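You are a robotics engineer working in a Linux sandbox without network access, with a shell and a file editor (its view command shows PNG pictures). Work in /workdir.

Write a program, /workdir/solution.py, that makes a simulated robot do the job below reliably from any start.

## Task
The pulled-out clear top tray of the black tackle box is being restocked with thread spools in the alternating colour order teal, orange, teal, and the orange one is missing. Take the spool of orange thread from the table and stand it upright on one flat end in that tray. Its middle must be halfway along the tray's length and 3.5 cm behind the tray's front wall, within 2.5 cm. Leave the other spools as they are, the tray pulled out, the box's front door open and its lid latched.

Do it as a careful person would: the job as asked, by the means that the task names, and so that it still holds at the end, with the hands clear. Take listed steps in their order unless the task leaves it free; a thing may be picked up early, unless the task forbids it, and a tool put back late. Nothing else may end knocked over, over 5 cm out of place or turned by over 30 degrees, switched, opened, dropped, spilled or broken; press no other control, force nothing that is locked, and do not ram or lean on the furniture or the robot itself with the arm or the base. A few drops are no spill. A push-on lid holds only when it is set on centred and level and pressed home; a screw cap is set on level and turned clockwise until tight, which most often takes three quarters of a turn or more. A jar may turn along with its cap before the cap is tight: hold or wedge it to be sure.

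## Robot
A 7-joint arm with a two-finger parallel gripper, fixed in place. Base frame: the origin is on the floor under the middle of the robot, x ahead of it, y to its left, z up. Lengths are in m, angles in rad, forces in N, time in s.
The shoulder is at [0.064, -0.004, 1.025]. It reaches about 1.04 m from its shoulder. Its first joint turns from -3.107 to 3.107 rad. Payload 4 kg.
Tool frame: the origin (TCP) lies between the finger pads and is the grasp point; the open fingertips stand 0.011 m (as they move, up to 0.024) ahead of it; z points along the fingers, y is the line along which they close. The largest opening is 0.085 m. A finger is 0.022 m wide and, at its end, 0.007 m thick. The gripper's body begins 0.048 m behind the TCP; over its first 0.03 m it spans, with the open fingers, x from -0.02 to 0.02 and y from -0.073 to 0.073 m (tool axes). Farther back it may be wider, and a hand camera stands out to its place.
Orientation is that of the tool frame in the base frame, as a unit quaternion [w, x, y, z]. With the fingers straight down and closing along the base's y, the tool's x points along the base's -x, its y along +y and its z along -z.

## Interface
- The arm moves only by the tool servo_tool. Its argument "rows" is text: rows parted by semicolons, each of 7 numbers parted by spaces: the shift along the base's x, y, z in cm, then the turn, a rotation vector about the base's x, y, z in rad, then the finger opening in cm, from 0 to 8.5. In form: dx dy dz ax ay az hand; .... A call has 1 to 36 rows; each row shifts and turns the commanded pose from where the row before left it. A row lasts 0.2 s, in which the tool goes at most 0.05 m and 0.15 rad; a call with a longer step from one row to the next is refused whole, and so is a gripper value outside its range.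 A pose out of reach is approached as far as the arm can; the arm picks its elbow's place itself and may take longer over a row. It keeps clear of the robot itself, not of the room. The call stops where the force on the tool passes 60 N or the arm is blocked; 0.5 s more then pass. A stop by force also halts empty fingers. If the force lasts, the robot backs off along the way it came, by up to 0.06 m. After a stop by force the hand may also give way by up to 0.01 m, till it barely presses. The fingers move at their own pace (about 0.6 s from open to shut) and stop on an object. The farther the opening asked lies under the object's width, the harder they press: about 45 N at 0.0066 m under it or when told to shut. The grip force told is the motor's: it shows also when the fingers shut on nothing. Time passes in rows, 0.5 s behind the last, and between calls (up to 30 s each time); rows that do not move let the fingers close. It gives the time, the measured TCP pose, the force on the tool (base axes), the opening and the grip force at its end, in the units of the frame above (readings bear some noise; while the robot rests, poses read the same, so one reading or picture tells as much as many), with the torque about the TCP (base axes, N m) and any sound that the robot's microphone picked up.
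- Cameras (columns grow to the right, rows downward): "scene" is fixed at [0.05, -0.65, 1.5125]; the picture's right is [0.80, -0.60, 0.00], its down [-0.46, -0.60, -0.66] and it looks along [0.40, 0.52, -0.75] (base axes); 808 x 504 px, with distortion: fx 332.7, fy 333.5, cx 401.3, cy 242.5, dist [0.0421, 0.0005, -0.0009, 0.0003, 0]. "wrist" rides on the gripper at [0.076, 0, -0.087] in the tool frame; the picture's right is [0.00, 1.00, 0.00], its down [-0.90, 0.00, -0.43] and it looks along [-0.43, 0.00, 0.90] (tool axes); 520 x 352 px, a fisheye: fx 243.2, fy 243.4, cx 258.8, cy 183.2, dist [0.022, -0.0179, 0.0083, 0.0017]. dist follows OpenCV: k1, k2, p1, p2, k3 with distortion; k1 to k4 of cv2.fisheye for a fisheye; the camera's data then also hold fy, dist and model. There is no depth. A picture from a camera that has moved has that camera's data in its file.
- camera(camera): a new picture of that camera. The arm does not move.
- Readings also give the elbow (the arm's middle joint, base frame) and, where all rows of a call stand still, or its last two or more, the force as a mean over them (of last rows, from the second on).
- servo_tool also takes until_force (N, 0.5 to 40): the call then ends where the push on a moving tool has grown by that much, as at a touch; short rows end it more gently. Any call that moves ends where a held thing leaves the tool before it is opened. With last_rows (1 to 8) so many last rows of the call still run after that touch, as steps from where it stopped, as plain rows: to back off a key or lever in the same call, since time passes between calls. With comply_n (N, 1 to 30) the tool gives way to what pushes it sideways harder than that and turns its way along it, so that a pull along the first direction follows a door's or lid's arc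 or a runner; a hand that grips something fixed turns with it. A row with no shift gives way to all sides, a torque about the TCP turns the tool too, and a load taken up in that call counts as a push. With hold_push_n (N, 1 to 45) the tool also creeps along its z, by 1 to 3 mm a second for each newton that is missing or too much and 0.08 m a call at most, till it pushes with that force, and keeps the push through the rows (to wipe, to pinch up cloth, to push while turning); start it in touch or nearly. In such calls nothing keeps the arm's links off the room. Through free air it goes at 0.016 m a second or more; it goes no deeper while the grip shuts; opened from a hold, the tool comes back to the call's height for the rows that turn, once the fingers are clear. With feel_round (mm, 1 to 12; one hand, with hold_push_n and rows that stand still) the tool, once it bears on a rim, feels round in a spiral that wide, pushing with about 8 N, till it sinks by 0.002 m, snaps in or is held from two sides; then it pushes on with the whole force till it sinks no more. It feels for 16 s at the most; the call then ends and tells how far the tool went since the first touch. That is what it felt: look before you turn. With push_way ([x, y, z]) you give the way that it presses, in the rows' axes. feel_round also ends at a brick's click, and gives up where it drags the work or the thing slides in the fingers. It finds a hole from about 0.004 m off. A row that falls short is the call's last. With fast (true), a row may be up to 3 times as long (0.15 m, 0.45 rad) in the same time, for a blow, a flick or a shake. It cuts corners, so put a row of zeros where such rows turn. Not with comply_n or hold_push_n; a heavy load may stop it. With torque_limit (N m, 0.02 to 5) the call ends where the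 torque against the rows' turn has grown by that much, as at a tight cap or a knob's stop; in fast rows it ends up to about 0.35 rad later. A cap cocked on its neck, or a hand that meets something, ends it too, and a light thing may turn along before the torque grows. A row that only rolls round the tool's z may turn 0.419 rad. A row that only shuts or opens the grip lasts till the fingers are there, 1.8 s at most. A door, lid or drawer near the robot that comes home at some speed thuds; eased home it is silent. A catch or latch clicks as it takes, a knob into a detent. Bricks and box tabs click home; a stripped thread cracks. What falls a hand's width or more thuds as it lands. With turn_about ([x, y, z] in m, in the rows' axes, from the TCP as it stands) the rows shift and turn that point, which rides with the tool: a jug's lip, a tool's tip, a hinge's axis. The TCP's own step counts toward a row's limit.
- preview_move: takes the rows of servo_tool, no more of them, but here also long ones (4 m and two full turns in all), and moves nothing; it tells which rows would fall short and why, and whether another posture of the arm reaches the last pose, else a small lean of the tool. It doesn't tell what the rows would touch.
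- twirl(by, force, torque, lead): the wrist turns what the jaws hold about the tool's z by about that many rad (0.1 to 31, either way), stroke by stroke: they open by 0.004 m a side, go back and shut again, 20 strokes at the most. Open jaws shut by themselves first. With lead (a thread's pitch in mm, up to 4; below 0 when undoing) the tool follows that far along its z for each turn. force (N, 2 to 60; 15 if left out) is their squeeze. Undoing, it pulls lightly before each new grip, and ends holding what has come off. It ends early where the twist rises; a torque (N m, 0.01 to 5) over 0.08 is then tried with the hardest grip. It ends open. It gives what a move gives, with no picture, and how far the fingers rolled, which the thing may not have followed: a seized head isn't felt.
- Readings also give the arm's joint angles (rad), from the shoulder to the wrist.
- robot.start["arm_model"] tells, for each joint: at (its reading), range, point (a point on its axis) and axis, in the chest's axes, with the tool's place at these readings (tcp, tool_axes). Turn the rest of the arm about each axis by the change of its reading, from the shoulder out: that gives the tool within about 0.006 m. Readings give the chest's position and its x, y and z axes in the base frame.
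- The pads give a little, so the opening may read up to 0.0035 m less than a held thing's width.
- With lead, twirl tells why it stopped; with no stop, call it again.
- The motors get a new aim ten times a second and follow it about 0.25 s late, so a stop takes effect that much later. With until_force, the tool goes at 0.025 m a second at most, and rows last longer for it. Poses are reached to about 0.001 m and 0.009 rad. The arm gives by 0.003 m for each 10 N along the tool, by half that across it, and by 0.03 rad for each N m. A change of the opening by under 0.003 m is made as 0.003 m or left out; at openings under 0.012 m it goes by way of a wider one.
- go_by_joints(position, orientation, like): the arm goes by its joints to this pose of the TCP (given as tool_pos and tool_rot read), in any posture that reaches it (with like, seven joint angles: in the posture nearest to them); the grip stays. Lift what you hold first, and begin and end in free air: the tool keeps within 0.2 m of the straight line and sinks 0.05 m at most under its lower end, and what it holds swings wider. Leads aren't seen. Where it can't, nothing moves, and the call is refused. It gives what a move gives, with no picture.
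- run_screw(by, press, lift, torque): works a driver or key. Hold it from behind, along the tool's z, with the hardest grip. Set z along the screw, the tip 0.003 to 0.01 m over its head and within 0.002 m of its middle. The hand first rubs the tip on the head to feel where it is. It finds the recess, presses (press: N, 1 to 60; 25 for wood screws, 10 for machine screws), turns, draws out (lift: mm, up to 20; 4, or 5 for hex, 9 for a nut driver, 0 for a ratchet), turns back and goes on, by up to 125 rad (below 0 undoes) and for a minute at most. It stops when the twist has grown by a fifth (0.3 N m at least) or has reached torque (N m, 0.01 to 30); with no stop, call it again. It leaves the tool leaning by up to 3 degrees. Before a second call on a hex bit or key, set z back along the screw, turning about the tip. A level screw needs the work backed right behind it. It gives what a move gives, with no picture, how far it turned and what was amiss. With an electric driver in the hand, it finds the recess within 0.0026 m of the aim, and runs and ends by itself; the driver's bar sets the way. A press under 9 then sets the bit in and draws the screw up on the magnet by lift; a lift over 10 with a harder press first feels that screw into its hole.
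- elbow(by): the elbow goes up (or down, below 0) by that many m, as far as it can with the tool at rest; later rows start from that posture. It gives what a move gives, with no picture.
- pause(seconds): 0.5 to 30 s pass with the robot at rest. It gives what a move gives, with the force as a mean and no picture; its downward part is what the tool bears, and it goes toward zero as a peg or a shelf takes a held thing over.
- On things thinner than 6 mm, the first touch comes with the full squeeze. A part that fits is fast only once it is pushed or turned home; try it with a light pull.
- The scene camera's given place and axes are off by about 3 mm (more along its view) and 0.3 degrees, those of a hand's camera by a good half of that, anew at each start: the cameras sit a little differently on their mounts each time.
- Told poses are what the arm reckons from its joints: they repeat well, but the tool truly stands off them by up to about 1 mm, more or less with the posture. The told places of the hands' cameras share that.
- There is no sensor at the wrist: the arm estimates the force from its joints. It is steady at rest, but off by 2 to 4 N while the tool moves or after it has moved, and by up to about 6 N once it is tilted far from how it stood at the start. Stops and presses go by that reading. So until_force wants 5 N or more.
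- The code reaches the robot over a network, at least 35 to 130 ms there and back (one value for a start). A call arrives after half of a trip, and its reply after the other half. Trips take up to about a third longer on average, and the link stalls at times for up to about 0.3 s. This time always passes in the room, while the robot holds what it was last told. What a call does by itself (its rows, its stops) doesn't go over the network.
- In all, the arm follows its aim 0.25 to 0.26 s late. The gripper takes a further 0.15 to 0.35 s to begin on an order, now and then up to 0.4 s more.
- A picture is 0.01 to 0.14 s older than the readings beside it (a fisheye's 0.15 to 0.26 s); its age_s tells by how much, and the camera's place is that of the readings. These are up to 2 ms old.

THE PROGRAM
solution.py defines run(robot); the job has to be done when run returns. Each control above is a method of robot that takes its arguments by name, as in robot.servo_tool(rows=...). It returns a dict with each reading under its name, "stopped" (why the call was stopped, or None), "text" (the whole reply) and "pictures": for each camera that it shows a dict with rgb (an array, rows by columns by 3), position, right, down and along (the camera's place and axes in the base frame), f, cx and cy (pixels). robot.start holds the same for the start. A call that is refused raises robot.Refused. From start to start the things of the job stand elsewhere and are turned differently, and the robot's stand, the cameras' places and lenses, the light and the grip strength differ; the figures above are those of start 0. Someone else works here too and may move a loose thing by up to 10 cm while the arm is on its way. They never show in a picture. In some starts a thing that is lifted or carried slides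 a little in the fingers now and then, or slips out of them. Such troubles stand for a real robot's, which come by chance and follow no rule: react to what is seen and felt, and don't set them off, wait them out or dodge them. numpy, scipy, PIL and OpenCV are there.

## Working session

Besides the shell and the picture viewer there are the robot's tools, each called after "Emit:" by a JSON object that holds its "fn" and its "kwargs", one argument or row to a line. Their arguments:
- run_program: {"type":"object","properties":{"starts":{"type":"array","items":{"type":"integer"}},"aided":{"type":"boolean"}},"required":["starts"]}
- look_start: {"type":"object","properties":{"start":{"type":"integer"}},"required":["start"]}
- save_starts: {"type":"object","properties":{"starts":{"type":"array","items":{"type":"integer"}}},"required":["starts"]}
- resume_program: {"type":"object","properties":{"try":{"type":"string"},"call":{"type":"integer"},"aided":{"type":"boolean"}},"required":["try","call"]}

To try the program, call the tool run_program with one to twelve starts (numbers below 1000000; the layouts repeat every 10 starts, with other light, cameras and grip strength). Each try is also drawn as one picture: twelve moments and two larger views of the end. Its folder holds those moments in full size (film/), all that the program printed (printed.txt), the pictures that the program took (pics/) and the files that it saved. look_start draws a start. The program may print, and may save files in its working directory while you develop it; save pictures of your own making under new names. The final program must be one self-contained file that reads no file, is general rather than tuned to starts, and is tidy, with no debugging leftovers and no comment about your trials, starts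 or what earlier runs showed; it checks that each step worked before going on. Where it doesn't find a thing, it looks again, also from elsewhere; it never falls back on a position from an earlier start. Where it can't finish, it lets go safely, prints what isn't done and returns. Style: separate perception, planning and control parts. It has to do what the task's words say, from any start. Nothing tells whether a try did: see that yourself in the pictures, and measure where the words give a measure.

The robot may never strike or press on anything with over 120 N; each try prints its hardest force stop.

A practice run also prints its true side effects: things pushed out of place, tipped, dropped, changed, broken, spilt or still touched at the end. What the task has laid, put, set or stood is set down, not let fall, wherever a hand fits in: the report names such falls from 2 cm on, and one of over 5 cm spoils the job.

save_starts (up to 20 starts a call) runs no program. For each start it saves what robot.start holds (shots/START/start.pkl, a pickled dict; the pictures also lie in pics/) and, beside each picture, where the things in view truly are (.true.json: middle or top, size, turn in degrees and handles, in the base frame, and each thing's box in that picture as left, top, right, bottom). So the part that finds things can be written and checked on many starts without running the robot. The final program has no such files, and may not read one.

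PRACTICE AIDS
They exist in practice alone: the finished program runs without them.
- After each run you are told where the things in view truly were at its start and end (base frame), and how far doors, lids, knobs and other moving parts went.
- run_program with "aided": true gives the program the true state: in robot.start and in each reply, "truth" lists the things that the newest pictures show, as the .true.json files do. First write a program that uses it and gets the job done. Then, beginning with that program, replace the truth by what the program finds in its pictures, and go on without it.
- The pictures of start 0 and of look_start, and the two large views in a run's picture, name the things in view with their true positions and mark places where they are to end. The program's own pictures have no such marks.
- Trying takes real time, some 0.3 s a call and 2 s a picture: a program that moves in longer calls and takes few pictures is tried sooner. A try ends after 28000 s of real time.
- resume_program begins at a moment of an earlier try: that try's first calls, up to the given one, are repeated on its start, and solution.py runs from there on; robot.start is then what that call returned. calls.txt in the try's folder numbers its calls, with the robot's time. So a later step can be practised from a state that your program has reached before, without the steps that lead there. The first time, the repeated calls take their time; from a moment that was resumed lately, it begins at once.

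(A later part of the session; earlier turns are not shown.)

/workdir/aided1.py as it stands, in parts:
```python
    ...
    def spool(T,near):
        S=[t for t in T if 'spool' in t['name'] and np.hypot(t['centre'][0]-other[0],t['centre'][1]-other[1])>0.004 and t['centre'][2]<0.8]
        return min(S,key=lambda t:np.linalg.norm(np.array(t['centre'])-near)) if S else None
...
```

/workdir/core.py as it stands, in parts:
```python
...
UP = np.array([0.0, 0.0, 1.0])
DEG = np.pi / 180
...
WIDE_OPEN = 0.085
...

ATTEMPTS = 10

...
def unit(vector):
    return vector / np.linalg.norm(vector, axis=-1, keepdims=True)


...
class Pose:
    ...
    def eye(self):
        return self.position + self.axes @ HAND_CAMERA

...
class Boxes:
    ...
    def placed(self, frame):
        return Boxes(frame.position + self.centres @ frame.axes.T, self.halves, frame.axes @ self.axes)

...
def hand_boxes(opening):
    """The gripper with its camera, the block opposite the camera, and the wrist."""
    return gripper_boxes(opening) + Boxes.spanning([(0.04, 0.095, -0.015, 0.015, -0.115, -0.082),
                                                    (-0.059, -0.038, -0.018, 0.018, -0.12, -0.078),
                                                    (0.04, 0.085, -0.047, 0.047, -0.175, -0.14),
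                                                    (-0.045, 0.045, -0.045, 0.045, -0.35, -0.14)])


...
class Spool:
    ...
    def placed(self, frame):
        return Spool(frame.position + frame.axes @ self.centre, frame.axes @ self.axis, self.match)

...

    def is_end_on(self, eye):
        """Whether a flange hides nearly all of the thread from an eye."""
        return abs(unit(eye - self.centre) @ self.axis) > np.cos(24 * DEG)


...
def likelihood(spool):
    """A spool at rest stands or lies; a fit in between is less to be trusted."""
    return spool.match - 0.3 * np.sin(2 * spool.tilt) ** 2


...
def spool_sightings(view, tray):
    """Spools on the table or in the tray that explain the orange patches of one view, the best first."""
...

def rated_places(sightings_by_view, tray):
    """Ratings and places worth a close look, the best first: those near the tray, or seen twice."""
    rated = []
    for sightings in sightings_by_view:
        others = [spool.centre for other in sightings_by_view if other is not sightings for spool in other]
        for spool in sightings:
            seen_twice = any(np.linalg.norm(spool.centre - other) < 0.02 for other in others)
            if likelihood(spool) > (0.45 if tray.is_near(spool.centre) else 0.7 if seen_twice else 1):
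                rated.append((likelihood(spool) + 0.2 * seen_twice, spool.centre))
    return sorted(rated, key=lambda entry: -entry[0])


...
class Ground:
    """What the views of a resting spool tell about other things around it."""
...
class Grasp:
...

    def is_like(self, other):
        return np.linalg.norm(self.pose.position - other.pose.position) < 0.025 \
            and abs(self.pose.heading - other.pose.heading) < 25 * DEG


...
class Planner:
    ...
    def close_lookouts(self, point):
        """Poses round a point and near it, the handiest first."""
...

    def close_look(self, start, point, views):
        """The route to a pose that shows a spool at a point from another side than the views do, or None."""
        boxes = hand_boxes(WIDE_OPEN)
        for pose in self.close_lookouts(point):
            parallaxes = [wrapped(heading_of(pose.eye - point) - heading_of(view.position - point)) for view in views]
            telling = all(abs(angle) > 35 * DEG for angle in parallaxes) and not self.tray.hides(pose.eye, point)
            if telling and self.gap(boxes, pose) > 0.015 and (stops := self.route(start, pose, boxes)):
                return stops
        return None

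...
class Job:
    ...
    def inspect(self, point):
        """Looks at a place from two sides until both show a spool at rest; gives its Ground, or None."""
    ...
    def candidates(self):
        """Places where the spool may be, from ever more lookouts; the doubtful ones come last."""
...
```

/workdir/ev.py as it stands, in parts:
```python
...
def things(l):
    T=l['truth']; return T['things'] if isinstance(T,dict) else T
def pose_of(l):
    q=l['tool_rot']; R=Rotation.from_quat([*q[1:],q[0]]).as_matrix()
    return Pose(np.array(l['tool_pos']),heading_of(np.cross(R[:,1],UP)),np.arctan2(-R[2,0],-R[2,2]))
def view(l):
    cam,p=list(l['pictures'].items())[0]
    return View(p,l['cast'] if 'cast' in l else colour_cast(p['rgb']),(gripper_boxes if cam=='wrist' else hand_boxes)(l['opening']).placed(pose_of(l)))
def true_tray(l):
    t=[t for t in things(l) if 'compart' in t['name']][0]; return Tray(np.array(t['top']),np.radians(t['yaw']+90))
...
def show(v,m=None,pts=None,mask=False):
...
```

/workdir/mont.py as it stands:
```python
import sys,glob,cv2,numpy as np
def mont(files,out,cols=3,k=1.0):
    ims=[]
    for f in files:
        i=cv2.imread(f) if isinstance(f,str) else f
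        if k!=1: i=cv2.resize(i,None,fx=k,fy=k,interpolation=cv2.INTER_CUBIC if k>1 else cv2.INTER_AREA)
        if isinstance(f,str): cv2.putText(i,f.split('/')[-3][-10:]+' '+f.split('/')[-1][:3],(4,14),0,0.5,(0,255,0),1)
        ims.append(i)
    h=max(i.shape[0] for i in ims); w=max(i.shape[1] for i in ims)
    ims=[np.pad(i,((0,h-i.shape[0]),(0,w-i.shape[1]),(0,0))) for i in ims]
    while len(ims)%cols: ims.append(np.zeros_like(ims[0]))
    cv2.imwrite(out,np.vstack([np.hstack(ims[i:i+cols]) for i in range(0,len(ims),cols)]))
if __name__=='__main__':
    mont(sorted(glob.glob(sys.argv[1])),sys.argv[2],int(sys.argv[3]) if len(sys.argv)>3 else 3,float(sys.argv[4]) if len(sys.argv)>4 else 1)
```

```bash
cd /workdir && sed -n 860,1300p core.py; cat ev.py; cat sc.py; cat mk.sh
```

```text
            parallaxes = [wrapped(heading_of(pose.eye - point) - heading_of(view.position - point)) for view in views]
            telling = all(abs(angle) > 35 * DEG for angle in parallaxes) and not self.tray.hides(pose.eye, point)
            if telling and self.gap(boxes, pose) > 0.015 and (stops := self.route(start, pose, boxes)):
                return stops
        return None

    def grasp_cost(self, grasp, ground):
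        """How poor a grasp is; infinite if the hand would meet the tray or the box."""
        spool, swept = ground.spool, grasp.swept
        gap = swept.gap(self.tray.walls if self.tray.is_under(spool.centre) else self.tray.solids)
        if gap < 0.003:
            return np.inf
        low_things = sum((other.boxes for other in ground.neighbours), self.tray.door)
        return (grasp_effort(spool, grasp.pose) + 0.15 * self.awkwardness(grasp.pose) + 1.5 * ramp(gap, 0.012, 0.003)
                + 6 * ramp(swept.gap(low_things), 0.005, -0.008)
                + 8 * ground.clutter_under(hand_boxes(grasp.opening).placed(grasp.pose)))

    def grasp(self, start, ground, tried):
        """The best grasp that has room, is in reach and is unlike the `tried` ones, and the route to it."""
        lying = ground.spool.tilt > 30 * DEG
        headings = self.headings(heading_of(ground.spool.axis) if lying else self.tray.heading)
        leans = np.array((33, 42, 20, 10, -33, -45) if lying else (25, 17, 10, 33, 42)) * DEG
        options = []
        for heading, lean, beyond, narrower in product(headings, leans, (0, 0.005, 0.01), (0, 0.016)):
            grasp = Grasp(grasp_pose(ground.spool, heading, lean, beyond), GRASP_OPENING - narrower)
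            cost = self.grasp_cost(grasp, ground) + 50 * beyond + 15 * narrower + 2 * sum(map(grasp.is_like, tried))
            if cost < np.inf:
                options.append((cost, grasp))
        for _, grasp in sorted(options, key=lambda option: option[0])[:120]:
            if stops := self.route(start, grasp.stand_off, hand_boxes(grasp.opening), then=[grasp.pose]):
                return grasp, stops
        raise Trouble("there is no room to take the spool")

    def lift(self, pose, held):
        """Straight up, unless that is out of reach or there is more room backwards along the fingers."""
        up, back = pose.shifted(CARRY_HEIGHT * UP), pose.drawn_back(CARRY_HEIGHT)
        room_up, room_back = (min(self.gap(loaded_hand(held), step) for step in pose.steps_to(end, 0.015, 1))
                              for end in (up, back))
        return up if room_up >= min(room_back, TRAVEL_MARGIN) and self.can_reach([up]) else back

    def release_in_tray(self, held):
        """The pose that stands the held spool on the goal, or None if it cannot stand there."""
        for lean in righting_lean(held) + np.array([0, -4, 4, -8, 8]) * DEG:
            pose = release_pose(held, self.tray.goal, self.tray.heading, lean)
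            gap = min(loaded_hand(held).placed(step).gap(self.tray.walls) for step in (pose, pose.shifted(CARRY_HEIGHT * UP)))
            if lean > 0 and held.placed(pose).tilt < 12 * DEG and gap > 0.007:
                return pose
        return None

    def release_on_table(self, start, held, ground):
        """A pose that leaves the held spool on bare table, as upright as can be, and the route to above it."""
        lean = np.clip(righting_lean(held), *LEAN_RANGE) if abs(held.axis[1]) < 0.7 else WORK_LEAN
        boxes = loaded_hand(held)
        options = []
        for shift, heading in product(lattice((-0.04, 0, 0.04, 0.08), (-0.05, 0, 0.05), [0]), self.headings()[::2]):
            foot = ground.spool.foot + self.tray.axes @ shift
            pose = release_pose(held, foot, heading, lean)
            if self.gap(boxes, pose) > 0.03:
                clutter = ground.clutter(rings(foot, (0.02, 0.04, 0.06))) + ground.clutter_under(boxes.placed(pose))
                options.append((8 * clutter + 0.3 * self.awkwardness(pose) + 2 * np.linalg.norm(shift), pose))
        for _, pose in sorted(options, key=lambda option: option[0]):
            above = pose.shifted(CARRY_HEIGHT * UP)
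            if stops := self.route(start, above, boxes, then=[pose, pose.drawn_back(CARRY_HEIGHT)]):
                return pose, stops
        raise Trouble("there is no place to stand the spool up")


# ======================================================================================
# Control
# ======================================================================================

class Arm:
    """Moves the tool through poses, works the fingers and takes pictures."""

    def __init__(self, robot):
        self.robot, self.reading = robot, robot.start
        self.grip = WIDE_OPEN
        self.turn = 0
        self.casts = {"wrist": [], "scene": []}

    @property
    def rotation(self):
        w, x, y, z = self.reading["tool_rot"]
        return Rotation.from_quat([x, y, z, w])

    @property
    def pose(self):
        axes, middle = self.rotation.as_matrix(), self.turn * 37 * DEG
        heading = middle + wrapped(heading_of(np.cross(axes[:, 1], UP)) - middle)
        return Pose(np.array(self.reading["tool_pos"]), heading, np.arctan2(-axes[2, 0], -axes[2, 2]))

    @property
    def opening(self):
        return self.reading["opening"]

    @property
    def holds(self):
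        return self.grip == SHUT and self.opening > 0.015

    def rows(self, poses):
        position, rotation, rows = self.pose.position, self.rotation, []
        for pose in poses:
            target = Rotation.from_matrix(pose.axes)
            rows.append([*(100 * (pose.position - position)), *(target * rotation.inv()).as_rotvec(), 100 * self.grip])
            position, rotation = pose.position, target
        return ";".join(" ".join(f"{number:.4f}" for number in row) for row in rows)

    def can_reach(self, stops):
        rows = self.rows(self.pose.steps_through(stops, 0.15, 0.4))
        return "fall short" not in self.robot.preview_move(rows=rows)["text"]

    def servo(self, rows, **options):
        held = self.holds
        self.reading = self.robot.servo_tool(rows=rows, **options)
        if held and not self.holds:
            raise Trouble("the spool slipped out of the fingers")

    def move(self, target, step=FREE_STEP):
        """Goes straight to a pose and comes to rest there."""
        poses = self.pose.steps_to(target, step, 0.1)
        for first in range(0, len(poses), 35):
            part = poses[first:first + 35]
            self.servo(self.rows(part + part[-1:]))
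            if self.reading["stopped"]:
                raise Trouble(f"the arm {self.reading['stopped']}")
        if np.linalg.norm(self.pose.position - target.position) > 0.008:
            raise Trouble("the arm fell short of its aim")

    def feel_towards(self, target, step, force):
        """Goes slowly to a pose; tells whether a touch ended the move."""
        self.servo(self.rows(self.pose.steps_to(target, step, 0.1)), until_force=force)
        return bool(self.reading["stopped"])

    def set_grip(self, opening):
        self.grip = opening
        self.reading = self.robot.servo_tool(rows=f"0 0 0 0 0 0 {100 * opening:.2f}")

    def unfold(self, pose):
        """Rises, and goes to a pose in a posture in which the hand can lean and turn far."""
        self.move(self.pose.at_height(max(pose.position[2], self.pose.position[2])))
        x, y, z, w = Rotation.from_matrix(pose.axes).as_quat().tolist()
        for posture in POSTURES:
            with suppress(self.robot.Refused):
                self.reading = self.robot.go_by_joints(position=pose.position.tolist(), orientation=[w, x, y, z],
                                                       like=posture)
                break
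        else:
            self.move(pose)
        self.turn = -1 if self.reading["joint angles"][6] > 0 else 1

    def look(self, camera="wrist"):
        picture = self.robot.camera(camera=camera)["pictures"][camera]
        self.casts[camera].append(colour_cast(picture["rgb"]))
        blockers = gripper_boxes(self.opening) if camera == "wrist" else hand_boxes(self.opening)
        return View(picture, np.median(self.casts[camera], axis=0), blockers.placed(self.pose))


class Job:
    """The steps of the job, and what is known of the tray and the spool."""

    def __init__(self, robot):
        self.arm = Arm(robot)
        self.troubles = (Trouble, robot.Refused)
        self.survey = Pose(np.array(robot.start["chest position"]) + [0.4, 0, 0.095], 0.0, 20 * DEG)
        self.planner = None
        self.tray_known = False
        self.last_seen = None
        self.first_ground = None
        self.tried_grasps = []
        self.held = None
        self.set_down = False

    @property
    def tray(self):
        return self.planner.tray

    @property
    def hand(self):
        return loaded_hand(self.held) if self.arm.holds else hand_boxes(self.arm.opening)

    def follow(self, stops):
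        for stop in stops:
            here = self.arm.pose
            if np.linalg.norm(stop.position - here.position) > 0.003 or not np.allclose(stop.axes, here.axes, atol=0.02):
                self.arm.move(stop, CARRY_STEP if self.arm.holds else FREE_STEP)

    def go(self, pose):
        stops = self.planner.route(self.arm.pose, pose, self.hand) if self.planner else [pose]
        if not stops:
            raise Trouble("there is no clear way for the hand")
        self.follow(stops)

    def look_from(self, pose):
        self.go(pose)
        return self.arm.look()

    # ---------------------------------------------------------------------------- the tray

    def adopt(self, tray):
        self.planner = Planner(tray, self.arm.turn, self.arm.can_reach)

    def search_tray(self):
        """Looks round until the tray shows; gives the view that shows it."""
        for swing, rise in ((0, 0), (30, 0), (-30, 0), (0, 0.1)):
            position = self.survey.position + (rise + 0.05 * abs(np.sign(swing))) * UP
            view = self.look_from(Pose(position, swing * DEG, self.survey.lean))
            tray = find_tray(view)
            if tray and tray.match > 0.65:
                self.adopt(tray)
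                return view
        raise Trouble("the tray is not to be seen")

    def measure_tray(self):
        views = [] if self.tray_known else [self.search_tray()]
        self.tray_known = False
        for index, slack in enumerate((0.1, 0.02)):
            views.append(self.look_from(self.planner.tray_lookouts()[index]))
            tray = fit_tray(views, self.tray, slack)
            if tray.match < 0.6:
                raise Trouble("the tray is not where it seemed to be")
            self.adopt(tray)
        self.tray_known = True

    # --------------------------------------------------------------------------- the spool

    def inspect(self, point):
        """Looks at a place from two sides until both show a spool at rest; gives its Ground, or None."""
        for _ in range(5):
            views = []
            for _ in range(2):
                stops = self.planner.close_look(self.arm.pose, point, views)
                if not stops:
                    return None
                self.follow(stops)
                views.append(self.arm.look())
            near = [spool for view in views[::-1] for spool in spool_sightings(view, self.tray)
                    if np.linalg.norm(spool.centre - point) < 0.2 and likelihood(spool) > 0.62]
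            if not near:
                return None
            spool = resting_spool(views, near[0].centre, self.tray)
            if spool and np.linalg.norm(spool.centre - point) < 0.08:
                return Ground(views, spool)
            point = near[0].centre
        return None

    def candidates(self):
        """Places where the spool may be, from ever more lookouts; the doubtful ones come last."""
        if self.last_seen is not None:
            yield self.last_seen
        sightings = []
        for pose in self.planner.search_lookouts():
            if self.planner.route(self.arm.pose, pose, self.hand):
                sightings += [spool_sightings(view, self.tray) for view in (self.look_from(pose), self.arm.look("scene"))]
                yield from (place for rating, place in rated_places(sightings[-2:], self.tray) if rating > 0.78)
        yield from (place for _, place in rated_places(sightings[::2] + sightings[-1:], self.tray)[:6])

    def locate_spool(self):
        tried = []
        for place in self.candidates():
            if all(np.linalg.norm(place - other) > 0.015 for other in tried):
                tried.append(place)
                if ground := self.inspect(place):
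                    self.last_seen = ground.spool.centre
                    self.first_ground = self.first_ground or ground
                    return ground
        self.last_seen = None
        raise Trouble("the orange spool is not to be seen")

    def close_in(self, ground):
        """Brings the open fingers round the spool; gives the spool there, or None if it has moved away."""
        grasp, stops = self.planner.grasp(self.arm.pose, ground, self.tried_grasps)
        self.tried_grasps.append(grasp)
        self.arm.set_grip(grasp.opening)
        self.follow(stops)
        shift = drift(self.arm.look(), ground.spool, self.tray)
        if np.linalg.norm(shift) > 0.009:
            return None
        spool, pose = replace(ground.spool, centre=ground.spool.centre + shift), grasp.pose.shifted(shift)
        self.arm.feel_towards(pose, 0.005, force=8)
        if np.linalg.norm(self.arm.pose.position - pose.position) > 0.006:
            raise Trouble("a finger met something beside the spool")
        shift = drift(self.arm.look(), spool, self.tray)
        return replace(spool, centre=spool.centre + shift) if np.linalg.norm(shift) < 0.007 else None

    def pick(self, spool):
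        self.set_down = False
        self.arm.set_grip(SHUT)
        if not self.arm.holds:
            raise Trouble("the fingers closed on nothing")
        self.held = settled_in_jaws(spool.seen_from(self.arm.pose))
        self.last_seen = None
        self.arm.move(self.planner.lift(self.arm.pose, self.held), CARRY_STEP)
        self.tried_grasps.clear()

    def plan_release(self, view):
        """Notes how the spool sits in the fingers; gives the pose that stands it on the goal, or None."""
        held = held_spool(view, self.arm.pose, self.held, self.tray)
        self.held = held or self.held
        return held and self.planner.release_in_tray(held)

    def deliver(self, tray_just_measured):
        """Carries the spool over the front wall to the goal; one that cannot stand there goes to the table."""
        release = self.plan_release(self.arm.look())
        for short_of_goal in (0.14, 0.0):
            if release:
                view = self.look_from(release.shifted(CARRY_HEIGHT * UP - short_of_goal * self.planner.forward))
                release = self.plan_release(view)
        if not release:
            self.put_on_table()
        elif tray_just_measured or shows_outline(view, self.tray):
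            self.set_spool_down(release)
            self.set_down = True
        else:
            raise Trouble("the tray is not where it was")

    def put_on_table(self):
        release, stops = self.planner.release_on_table(self.arm.pose, self.held, self.first_ground)
        self.follow(stops)
        self.set_spool_down(release)

    def set_spool_down(self, release):
        """Lowers the spool until it bears on its support, lets go and withdraws."""
        self.arm.move(release.shifted(0.014 * UP), CARRY_STEP)
        for _ in range(3):
            if not self.arm.feel_towards(release.shifted(-0.012 * UP), TOUCH_STEP, force=5):
                raise Trouble("the spool found no support")
            if self.arm.pose.position[2] < release.position[2] + 0.006:
                break
        self.last_seen = self.held.placed(self.arm.pose).centre
        self.arm.set_grip(RELEASE_OPENING)
        self.arm.move(self.arm.pose.drawn_back(CARRY_HEIGHT + 0.005), CARRY_STEP)

    # ----------------------------------------------------------------------------- the job

    def get_clear(self):
        """Takes the hand out of a tight place, and opens it unless it holds the spool."""
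        pose = self.arm.pose
        if self.planner and self.planner.is_hemmed_in(self.hand, pose):
            way_out = self.planner.lift(pose, self.held) if self.arm.holds else pose.drawn_back(CARRY_HEIGHT)
            self.arm.move(way_out, CARRY_STEP)
        if not self.arm.holds and self.arm.grip != WIDE_OPEN:
            self.arm.set_grip(WIDE_OPEN)

    def attempt(self):
        """Checks the result, or takes the spool one move further; tells whether the job is done."""
        self.get_clear()
        self.measure_tray()
        if self.arm.holds:
            self.deliver(tray_just_measured=True)
            return False
        for _ in range(5):
            self.get_clear()
            ground = self.locate_spool()
            if self.set_down and self.tray.has_at_goal(ground.spool):
                self.go(self.planner.tray_lookouts()[0])
                return True
            if spool := self.close_in(ground):
                self.pick(spool)
                self.deliver(tray_just_measured=False)
                break
        return False

    def give_up(self):
        """Leaves a held spool on the table, or else on what is under it, and takes the hand away."""
        print("Not done: the orange spool was not seen standing upright at its place in the tray.")
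        with suppress(*self.troubles):
            self.get_clear()
            if self.arm.holds:
                self.put_on_table()
        with suppress(*self.troubles):
            if self.arm.holds:
                self.arm.feel_towards(self.arm.pose.at_height(self.tray.table_height), 0.012, force=6)
                self.arm.set_grip(RELEASE_OPENING)
            self.get_clear()
            self.go(self.survey)

    def run(self):
        self.arm.unfold(self.survey)
        for _ in range(ATTEMPTS):
            try:
                if self.attempt():
                    print("Done: the orange spool stands upright at its place in the tray.")
                    return
            except self.troubles as trouble:
                print(f"Looking again: {trouble}.")
        self.give_up()


def run(robot):
    Job(robot).run()
import glob,pickle,time,sys,numpy as np,cv2
import core as S
from core import *
def things(l):
    T=l['truth']; return T['things'] if isinstance(T,dict) else T
def pose_of(l):
    q=l['tool_rot']; R=Rotation.from_quat([*q[1:],q[0]]).as_matrix()
    return Pose(np.array(l['tool_pos']),heading_of(np.cross(R[:,1],UP)),np.arctan2(-R[2,0],-R[2,2]))
def view(l):
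    cam,p=list(l['pictures'].items())[0]
    return View(p,l['cast'] if 'cast' in l else colour_cast(p['rgb']),(gripper_boxes if cam=='wrist' else hand_boxes)(l['opening']).placed(pose_of(l)))
def true_tray(l):
    t=[t for t in things(l) if 'compart' in t['name']][0]; return Tray(np.array(t['top']),np.radians(t['yaw']+90))
def logs(pat='runs/004_start*'):
    for d in sorted(glob.glob(pat)): yield d.split('_')[-1],pickle.load(open(d+'/log.pkl','rb'))
from mont import mont
def show(v,m=None,pts=None,mask=False):
    im=np.clip(v.colour[...,::-1],0,255).astype(np.uint8).copy() if m is None else cv2.cvtColor((m*255).astype(np.uint8),cv2.COLOR_GRAY2BGR)
    if mask:
        px=np.array(list(product(range(2,v.size[0],6),range(2,v.size[1],6))))
        hid=~v.shows(v.position+0.3*v.rays(px))
        for p in px[hid]: im[p[1],p[0]]=(0,255,0)
    if pts is not None:
        for u in v.project(pts): cv2.circle(im,tuple(np.round(u).astype(int).tolist()),1,(0,0,255),-1)
    return im
SEED=5; NDROPS=5
def SCENARIO(rng,k):
    return rng.uniform(-0.17,-0.11),rng.uniform(-0.03,0.03),rng.uniform(0.06,0.085),rng.uniform(10,50),rng.uniform(-10,20)
#!/bin/bash
# mk.sh [extra files]: solution.py = core + harness (+ extras);  mk.sh final: core alone
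cd /workdir
if [ "$1" = final ]; then cp core.py solution.py; else cat core.py harness.py "$@" > solution.py; fi
python3 -m py_compile solution.py
```

```bash
cd /workdir && ./mk.sh final && cat harness.py drops.py; cat > t.py <<'E'
from ev import *
ims=[]
for d,idx in (('runs/015_start11',(84,85)),('runs/015_start15',(70,71))):
    L=pickle.load(open(d+'/log.pkl','rb'))
    print(type(L),len(L))
    for i in idx:
        l=L[i]; v=view(l); tr=true_tray(l) if any('compart' in t['name'] for t in things(l)) else None
        sp=[t for t in things(l) if 'orange' in t['name']]
        print(i,list(l['pictures']),pose_of(l),sp)
        ims.append(show(v))
        if tr:
            for s in spool_sightings(v,tr): print('  ',s,likelihood(s),np.degrees(s.tilt))
cv2.imwrite('o.png',np.vstack([np.hstack(ims[:2]),np.hstack(ims[2:])]))
E
python3 t.py
```

```text
# ---- dev harness ----
import pickle as _pk, time as _tm
_LOG=[]; _OUT=open('trace.txt','w')
def _p(*a): print(*a,file=_OUT,flush=True)
def _f(x):
    if isinstance(x,Pose): return 'P(%s h%.0f l%.0f)'%(np.round(x.position,3).tolist(),x.heading/DEG,x.lean/DEG)
    if isinstance(x,Spool): return 'S(%s ax%s t%.0f m%.2f)'%(np.round(x.centre,4).tolist(),np.round(x.axis,2).tolist(),x.tilt/DEG,x.match)
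    if isinstance(x,Tray): return 'T(%s h%.1f m%.2f)'%(np.round(x.position,4).tolist(),x.heading/DEG,x.match)
    if isinstance(x,Ground): return _f(x.spool)
    if isinstance(x,Grasp): return _f(x.pose)+' o%.3f'%x.opening
    if isinstance(x,np.ndarray): return str(np.round(x,4).tolist())
    if isinstance(x,(list,tuple)): return '['+', '.join(map(_f,x[:4]))+']'
    if isinstance(x,(float,bool,str,np.bool_)) or x is None: return str(x)
    return '.'
def _wrap(owner,name,args=True):
    fn=getattr(owner,name) if owner else globals()[name]
    def w(*a,**k):
        t=_tm.process_time()
        try: r=fn(*a,**k)
        except Exception as e: _p(name,'RAISED',e); raise
        extra=''
        if owner is Arm: R=a[0].reading; extra='@%s t=%s F=%s o=%s q=%s'%(_f(a[0].pose),R['time'],R['ft_force'],R['opening'],np.round(R['joint angles'],1).tolist())
        _p(name,_f(a[1:] if owner else a) if args else '','->',_f(r),extra,'%.1fs'%(_tm.process_time()-t)); return r
    setattr(owner,name,w) if owner else globals().__setitem__(name,w)
for n in('fit_tray','spool_sightings','drift','held_spool','resting_spool','shows_outline'): _wrap(None,n,False)
for n in('move','feel_towards','set_grip','unfold'): _wrap(Arm,n)
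for n in('grasp','release_in_tray','release_on_table'): _wrap(Planner,n,False)
for n in('inspect',): _wrap(Job,n)
_look=Arm.look
def _look2(self,camera='wrist'):
    cam=self.robot.camera; got={}
    class R:
        def camera(s,**k): got['r']=cam(**k); return got['r']
    rb=self.robot; self.robot=R()
    try: v=_look(self,camera)
    finally: self.robot=rb
    _LOG.append({**{k:x for k,x in self.reading.items() if k not in('pictures','arm_model')},**got['r'],'cast':np.median(self.casts[camera],axis=0),'tag':str(len(_LOG))}); _p('look',camera,len(_LOG)-1)
    return v
Arm.look=_look2
_run=run
def run(robot):
    try: _run(robot)
    finally: _pk.dump(_LOG,open('log.pkl','wb'))

# ---- dev: deliberate drops ----
def _truth(job,first=0):
    out=None
    for l in _LOG[first:]:
        T=l['truth']; T=T['things'] if isinstance(T,dict) else T
        for t in T[:1]:
            c=job.tray.local(np.array(t.get('centre',[9,9,9])))
            other=[(-0.04,0.1,0.013),(-0.04,-0.1,0.013),(-0.3216,0.105,-0.097)]
            if 'spool' in t['name'] and c[0]<0.05 and all(np.linalg.norm(c-o)>0.012 for o in other):
                out='uvw%s t%s y%s'%(np.round(c*1000).astype(int).tolist(),t['tilt'],t['yaw'])
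                if first: return out
    return out
def _run(robot):
    rng=np.random.default_rng(int(robot.start['tool_pos'][0]*1e4)+SEED)
    job=Job(robot); job.arm.unfold(job.survey)
    for k in range(NDROPS):
        try:
            job.get_clear(); job.measure_tray()
            for _ in range(4):
                job.get_clear()
                if sp:=job.close_in(job.locate_spool()): job.pick(sp); break
            u,v,w,lean,head=SCENARIO(rng,k)
            pose=Pose(job.tray.point(u,v,w),job.tray.heading+job.arm.turn*head*DEG,lean*DEG)
            job.go(pose); job.arm.set_grip(0.06)
            job.arm.reading=robot.pause(seconds=1)
        except job.troubles as e:
            print(k,'setup:',e)
            if job.arm.holds: job.arm.set_grip(0.06)
        _p('=========== DROP',k); t0=job.arm.reading['time']; job.last_seen=None; job.set_down=False; job.tried_grasps=[]
        first=len(_LOG); notes=[]; ok=False
        for n in range(ATTEMPTS):
            try:
                if job.attempt(): ok=True; break
            except job.troubles as e: notes.append(str(e)[:60])
        print(k,'dropped',_truth(job,first),'->','OK' if ok else 'FAILED',n+1,'passes %.0fs'%(job.arm.reading['time']-t0),notes,_truth(job))
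        if not ok: job.give_up(); return
<class 'list'> 287
84 ['wrist'] Pose(position=array([ 0.7137, -0.044 ,  0.8556]), heading=-0.30633947979960696, lean=np.float64(0.17439908593041328)) []
85 ['wrist'] Pose(position=array([ 0.7176, -0.069 ,  0.857 ]), heading=0.5673816031194079, lean=np.float64(0.17770556178109653)) []
<class 'list'> 282
70 ['wrist'] Pose(position=array([0.7101, 0.0168, 0.8574]), heading=-0.3121774499614894, lean=np.float64(0.17584283089306946)) []
71 ['wrist'] Pose(position=array([ 0.7129, -0.0095,  0.8585]), heading=0.5633907253421, lean=np.float64(0.17683970027696128)) []
```

View /workdir/o.png

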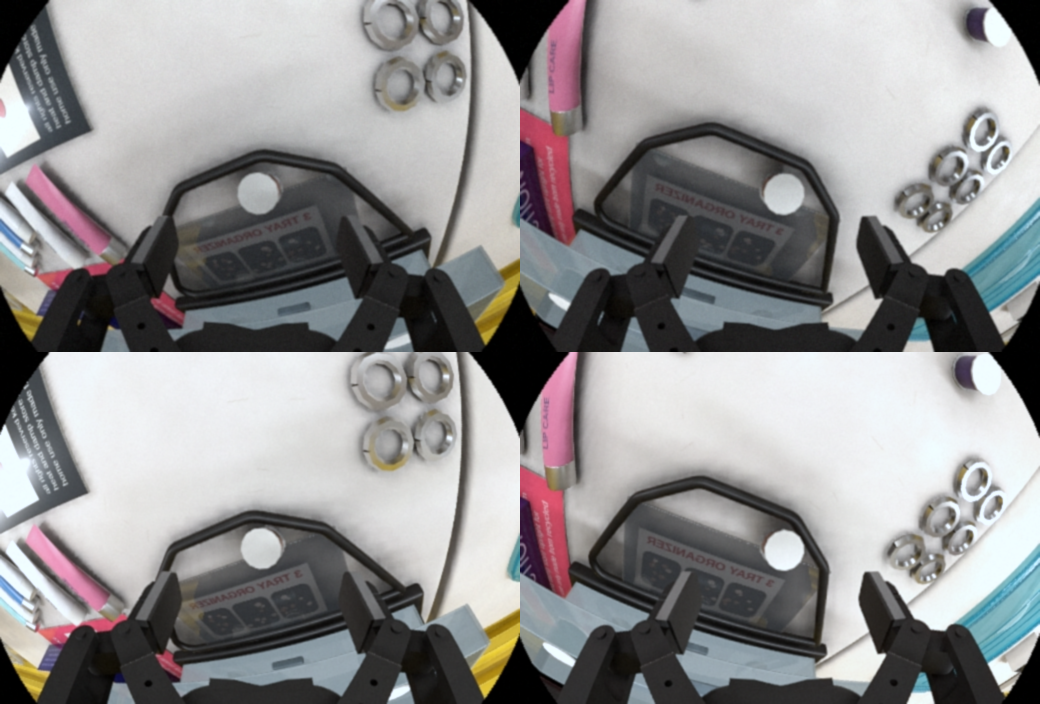

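```bash
cd /workdir && cp core.py core_v3.bak && grep -n "spool_sightings" runs/015_start11/trace.txt | sed -n '20,50p' | cut -c1-220; python3 - <<'E'
import re
s=open('core.py').read()
def rep(a,b,n=1):
    global s
    assert s.count(a)==n,(a,s.count(a))
    s=s.replace(a,b)
rep('''    def is_end_on(self, eye):
        """Whether a flange hides nearly all of the thread from an eye."""
        return abs(unit(eye - self.centre) @ self.axis) > np.cos(24 * DEG)
''','''    def is_end_on(self, eye, within=24 * DEG):
        """Whether a flange hides most of the thread from an eye."""
        return abs(unit(eye - self.centre) @ self.axis) > np.cos(within)
''')
rep('''def rated_places(sightings_by_view, tray):
    """Ratings and places worth a close look, the best first: those near the tray, or seen twice."""''',
'''def rated_sightings(sightings_by_view, tray):
    """Ratings and sightings worth a close look, the best first: those near the tray, or seen twice."""''')
rep("rated.append((likelihood(spool) + 0.2 * seen_twice, spool.centre))","rated.append((likelihood(spool) + 0.2 * seen_twice, spool))")
rep('''    def close_look(self, start, point, views):
        """The route to a pose that shows a spool at a point from another side than the views do, or None."""
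        boxes = hand_boxes(WIDE_OPEN)
        for pose in self.close_lookouts(point):
''','''    def close_look(self, start, spool, views):
        """The route to a pose that shows a spool's thread from another side than the views do, or None."""
        boxes, point = hand_boxes(WIDE_OPEN), spool.centre
        within = (24 if spool.tilt < 10 * DEG else 38) * DEG
        for pose in sorted(self.close_lookouts(point), key=lambda pose: spool.is_end_on(pose.eye, within)):
''')
rep('''    def inspect(self, point):
        """Looks at a place from two sides until both show a spool at rest; gives its Ground, or None."""''',
'''    def inspect(self, guess):
        """Looks at a sighting from two sides until both show a spool at rest; gives its Ground, or None."""''')
rep("stops = self.planner.close_look(self.arm.pose, point, views)","stops = self.planner.close_look(self.arm.pose, guess, views)")
rep('''                    if np.linalg.norm(spool.centre - point) < 0.2 and likelihood(spool) > 0.62]''',
'''                    if spool.distance_to(guess) < 0.2 and (likelihood(spool) > 0.62 or spool.match > 0.78)]''')
rep('''            if spool and np.linalg.norm(spool.centre - point) < 0.08:
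                return Ground(views, spool)
            point = near[0].centre
''','''            if spool and spool.distance_to(guess) < 0.08:
                return Ground(views, spool)
            guess = near[0]
''')
rep('''    def is_end_on(self, eye, within''','''    def distance_to(self, other):
        return np.linalg.norm(self.centre - other.centre)

    def is_end_on(self, eye, within''')
rep('''        others = [spool.centre for other in sightings_by_view if other is not sightings for spool in other]''',
'''        others = [spool for other in sightings_by_view if other is not sightings for spool in other]''')
rep("any(np.linalg.norm(spool.centre - other) < 0.02 for other in others)","any(spool.distance_to(other) < 0.02 for other in others)")
rep('''"""Places where the spool may be, from ever more lookouts; the doubtful ones come last."""
        if self.last_seen is not None:''','''"""Sightings of the spool from ever more lookouts; the doubtful ones come last."""
        if self.last_seen:''')
rep("yield from (place for rating, place in rated_places(sightings[-2:], self.tray) if rating > 0.78)","yield from (spool for rating, spool in rated_sightings(sightings[-2:], self.tray) if rating > 0.78)")
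rep("yield from (place for _, place in rated_places(sightings[::2] + sightings[-1:], self.tray)[:6])","yield from (spool for _, spool in rated_sightings(sightings[::2] + sightings[-1:], self.tray)[:6])")
rep('''        for place in self.candidates():
            if all(np.linalg.norm(place - other) > 0.015 for other in tried):
                tried.append(place)
                if ground := self.inspect(place):
                    self.last_seen = ground.spool.centre
''','''        for guess in self.candidates():
            if not any(guess.is_like(other) for other in tried):
                tried.append(guess)
                if ground := self.inspect(guess):
                    self.last_seen = ground.spool
''')
rep('''    def is_end_on(self, eye, within''','''    def is_like(self, other):
        return self.distance_to(other) < 0.015 and abs(self.axis @ other.axis) > np.cos(20 * DEG)

    def is_end_on(self, eye, within''')
rep("self.last_seen = self.held.placed(self.arm.pose).centre","self.last_seen = replace(self.held.placed(self.arm.pose), axis=UP)")
rep("ATTEMPTS = 10","ATTEMPTS = 14")
open('core.py','w').write(s)
E
./mk.sh sc.py drops.py
```

```text
198:spool_sightings  -> [S([0.8243, -0.0742, 0.8757] ax[-0.02, 0.01, 1.0] t1 m0.92)]  0.2s
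213:spool_sightings  -> [S([0.826, -0.0718, 0.8757] ax[-0.02, -0.02, 1.0] t1 m0.94)]  0.1s
214:spool_sightings  -> [S([0.8252, -0.0737, 0.8759] ax[-0.03, -0.0, 1.0] t2 m0.93)]  0.2s
242:spool_sightings  -> [S([0.789, -0.0635, 0.7668] ax[-0.17, -0.03, 0.99] t10 m0.84), S([0.4148, -0.2254, 0.767] ax[-0.06, 0.97, -0.24] t76 m0.72), S([0.3748, -0.2274, 0.767] ax[-0.07, 0.98, -0.2] t79 m0.69), S([0.4025,
243:spool_sightings  -> [S([0.7884, -0.0529, 0.7667] ax[-0.14, -0.09, 0.99] t10 m0.83), S([0.3194, -0.4679, 0.7672] ax[0.97, 0.01, 0.25] t75 m0.58), S([0.3195, -0.4678, 0.7672] ax[0.96, 0.01, 0.27] t75 m0.58), S([0.3597,
248:spool_sightings  -> [S([0.7901, -0.0577, 0.768] ax[-0.02, 0.01, 1.0] t1 m0.93)]  0.3s
249:spool_sightings  -> [S([0.7893, -0.0703, 0.7679] ax[-0.01, -0.02, 1.0] t1 m0.93)]  0.3s
291:spool_sightings  -> [S([0.8247, -0.0723, 0.876] ax[-0.04, -0.03, 1.0] t3 m0.92)]  0.1s
292:spool_sightings  -> [S([0.8227, -0.0726, 0.8765] ax[-0.04, 0.01, 1.0] t2 m0.93)]  0.2s
307:spool_sightings  -> [S([0.8252, -0.0713, 0.8752] ax[-0.03, -0.02, 1.0] t2 m0.92)]  0.1s
308:spool_sightings  -> [S([0.8234, -0.0713, 0.8759] ax[-0.04, 0.01, 1.0] t2 m0.94)]  0.2s
337:spool_sightings  -> [S([0.3767, -0.2299, 0.7668] ax[0.06, -0.96, 0.27] t74 m0.70), S([0.4018, -0.2278, 0.767] ax[0.06, -0.98, 0.2] t78 m0.59), S([0.8582, -0.3229, 0.7665] ax[-0.44, 0.29, 0.85] t32 m0.71), S([0.416, -
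338:spool_sightings  -> [S([0.3963, -0.5066, 0.7664] ax[-0.99, -0.04, -0.17] t80 m0.61), S([0.3192, -0.4679, 0.7669] ax[0.97, 0.01, 0.24] t76 m0.57), S([0.3195, -0.4678, 0.7669] ax[0.96, 0.01, 0.26] t75 m0.57), S([0.3597
342:spool_sightings  -> [S([0.7543, -0.049, 0.7664] ax[-0.59, -0.09, 0.8] t37 m0.85)]  0.1s
343:spool_sightings  -> [S([0.3195, -0.4678, 0.7669] ax[0.96, 0.01, 0.26] t75 m0.58), S([0.3197, -0.4678, 0.7669] ax[0.96, 0.03, 0.27] t74 m0.57), S([0.7453, -0.0463, 0.7663] ax[-0.58, -0.12, 0.8] t37 m0.70), S([0.3599, 
347:spool_sightings  -> []  0.4s
348:spool_sightings  -> [S([0.3193, -0.4679, 0.7669] ax[0.97, 0.01, 0.25] t76 m0.57), S([0.3194, -0.4679, 0.7669] ax[0.97, 0.01, 0.25] t75 m0.58), S([0.7463, -0.0461, 0.7662] ax[-0.53, -0.13, 0.84] t33 m0.69), S([0.3597,
352:spool_sightings  -> []  0.1s
353:spool_sightings  -> [S([0.3192, -0.4679, 0.7669] ax[0.97, 0.01, 0.24] t76 m0.58), S([0.3195, -0.4679, 0.7669] ax[0.97, 0.01, 0.26] t75 m0.58), S([0.3599, -0.4925, 0.7668] ax[0.93, 0.04, 0.36] t69 m0.55), S([0.7453, -
357:spool_sightings  -> [S([0.7425, -0.0527, 0.7663] ax[-0.46, -0.06, 0.88] t28 m0.92)]  0.1s
358:spool_sightings  -> [S([0.3192, -0.468, 0.7669] ax[0.97, 0.01, 0.24] t76 m0.57), S([0.3195, -0.4679, 0.7669] ax[0.97, 0.01, 0.26] t75 m0.58), S([0.7465, -0.0458, 0.7662] ax[-0.53, -0.14, 0.84] t33 m0.70), S([0.3599, 
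364:spool_sightings  -> []  0.1s
365:spool_sightings  -> []  0.0s
371:spool_sightings  -> [S([0.7581, -0.0606, 0.7667] ax[-0.46, 0.84, -0.3] t73 m0.82)]  0.1s
372:spool_sightings  -> [S([0.3194, -0.4678, 0.7669] ax[0.97, 0.01, 0.25] t76 m0.58), S([0.3197, -0.4679, 0.7669] ax[0.96, 0.03, 0.27] t74 m0.58), S([0.7461, -0.0463, 0.7663] ax[-0.53, -0.13, 0.84] t33 m0.71), S([0.3597,
378:spool_sightings  -> [S([0.7473, -0.0499, 0.7668] ax[-0.54, -0.08, 0.84] t33 m0.80)]  0.3s
379:spool_sightings  -> []  0.0s
385:spool_sightings  -> []  1.4s
386:spool_sightings  -> [S([0.2646, -0.4826, 0.7663] ax[-0.66, 0.68, 0.3] t72 m0.81)]  1.2s
392:spool_sightings  -> [S([0.4943, -0.2775, 0.767] ax[-0.77, 0.23, 0.59] t54 m0.52)]  1.6s
393:spool_sightings  -> [S([0.2813, -0.4783, 0.7662] ax[0.49, -0.8, -0.34] t70 m0.76)]  1.6s
```

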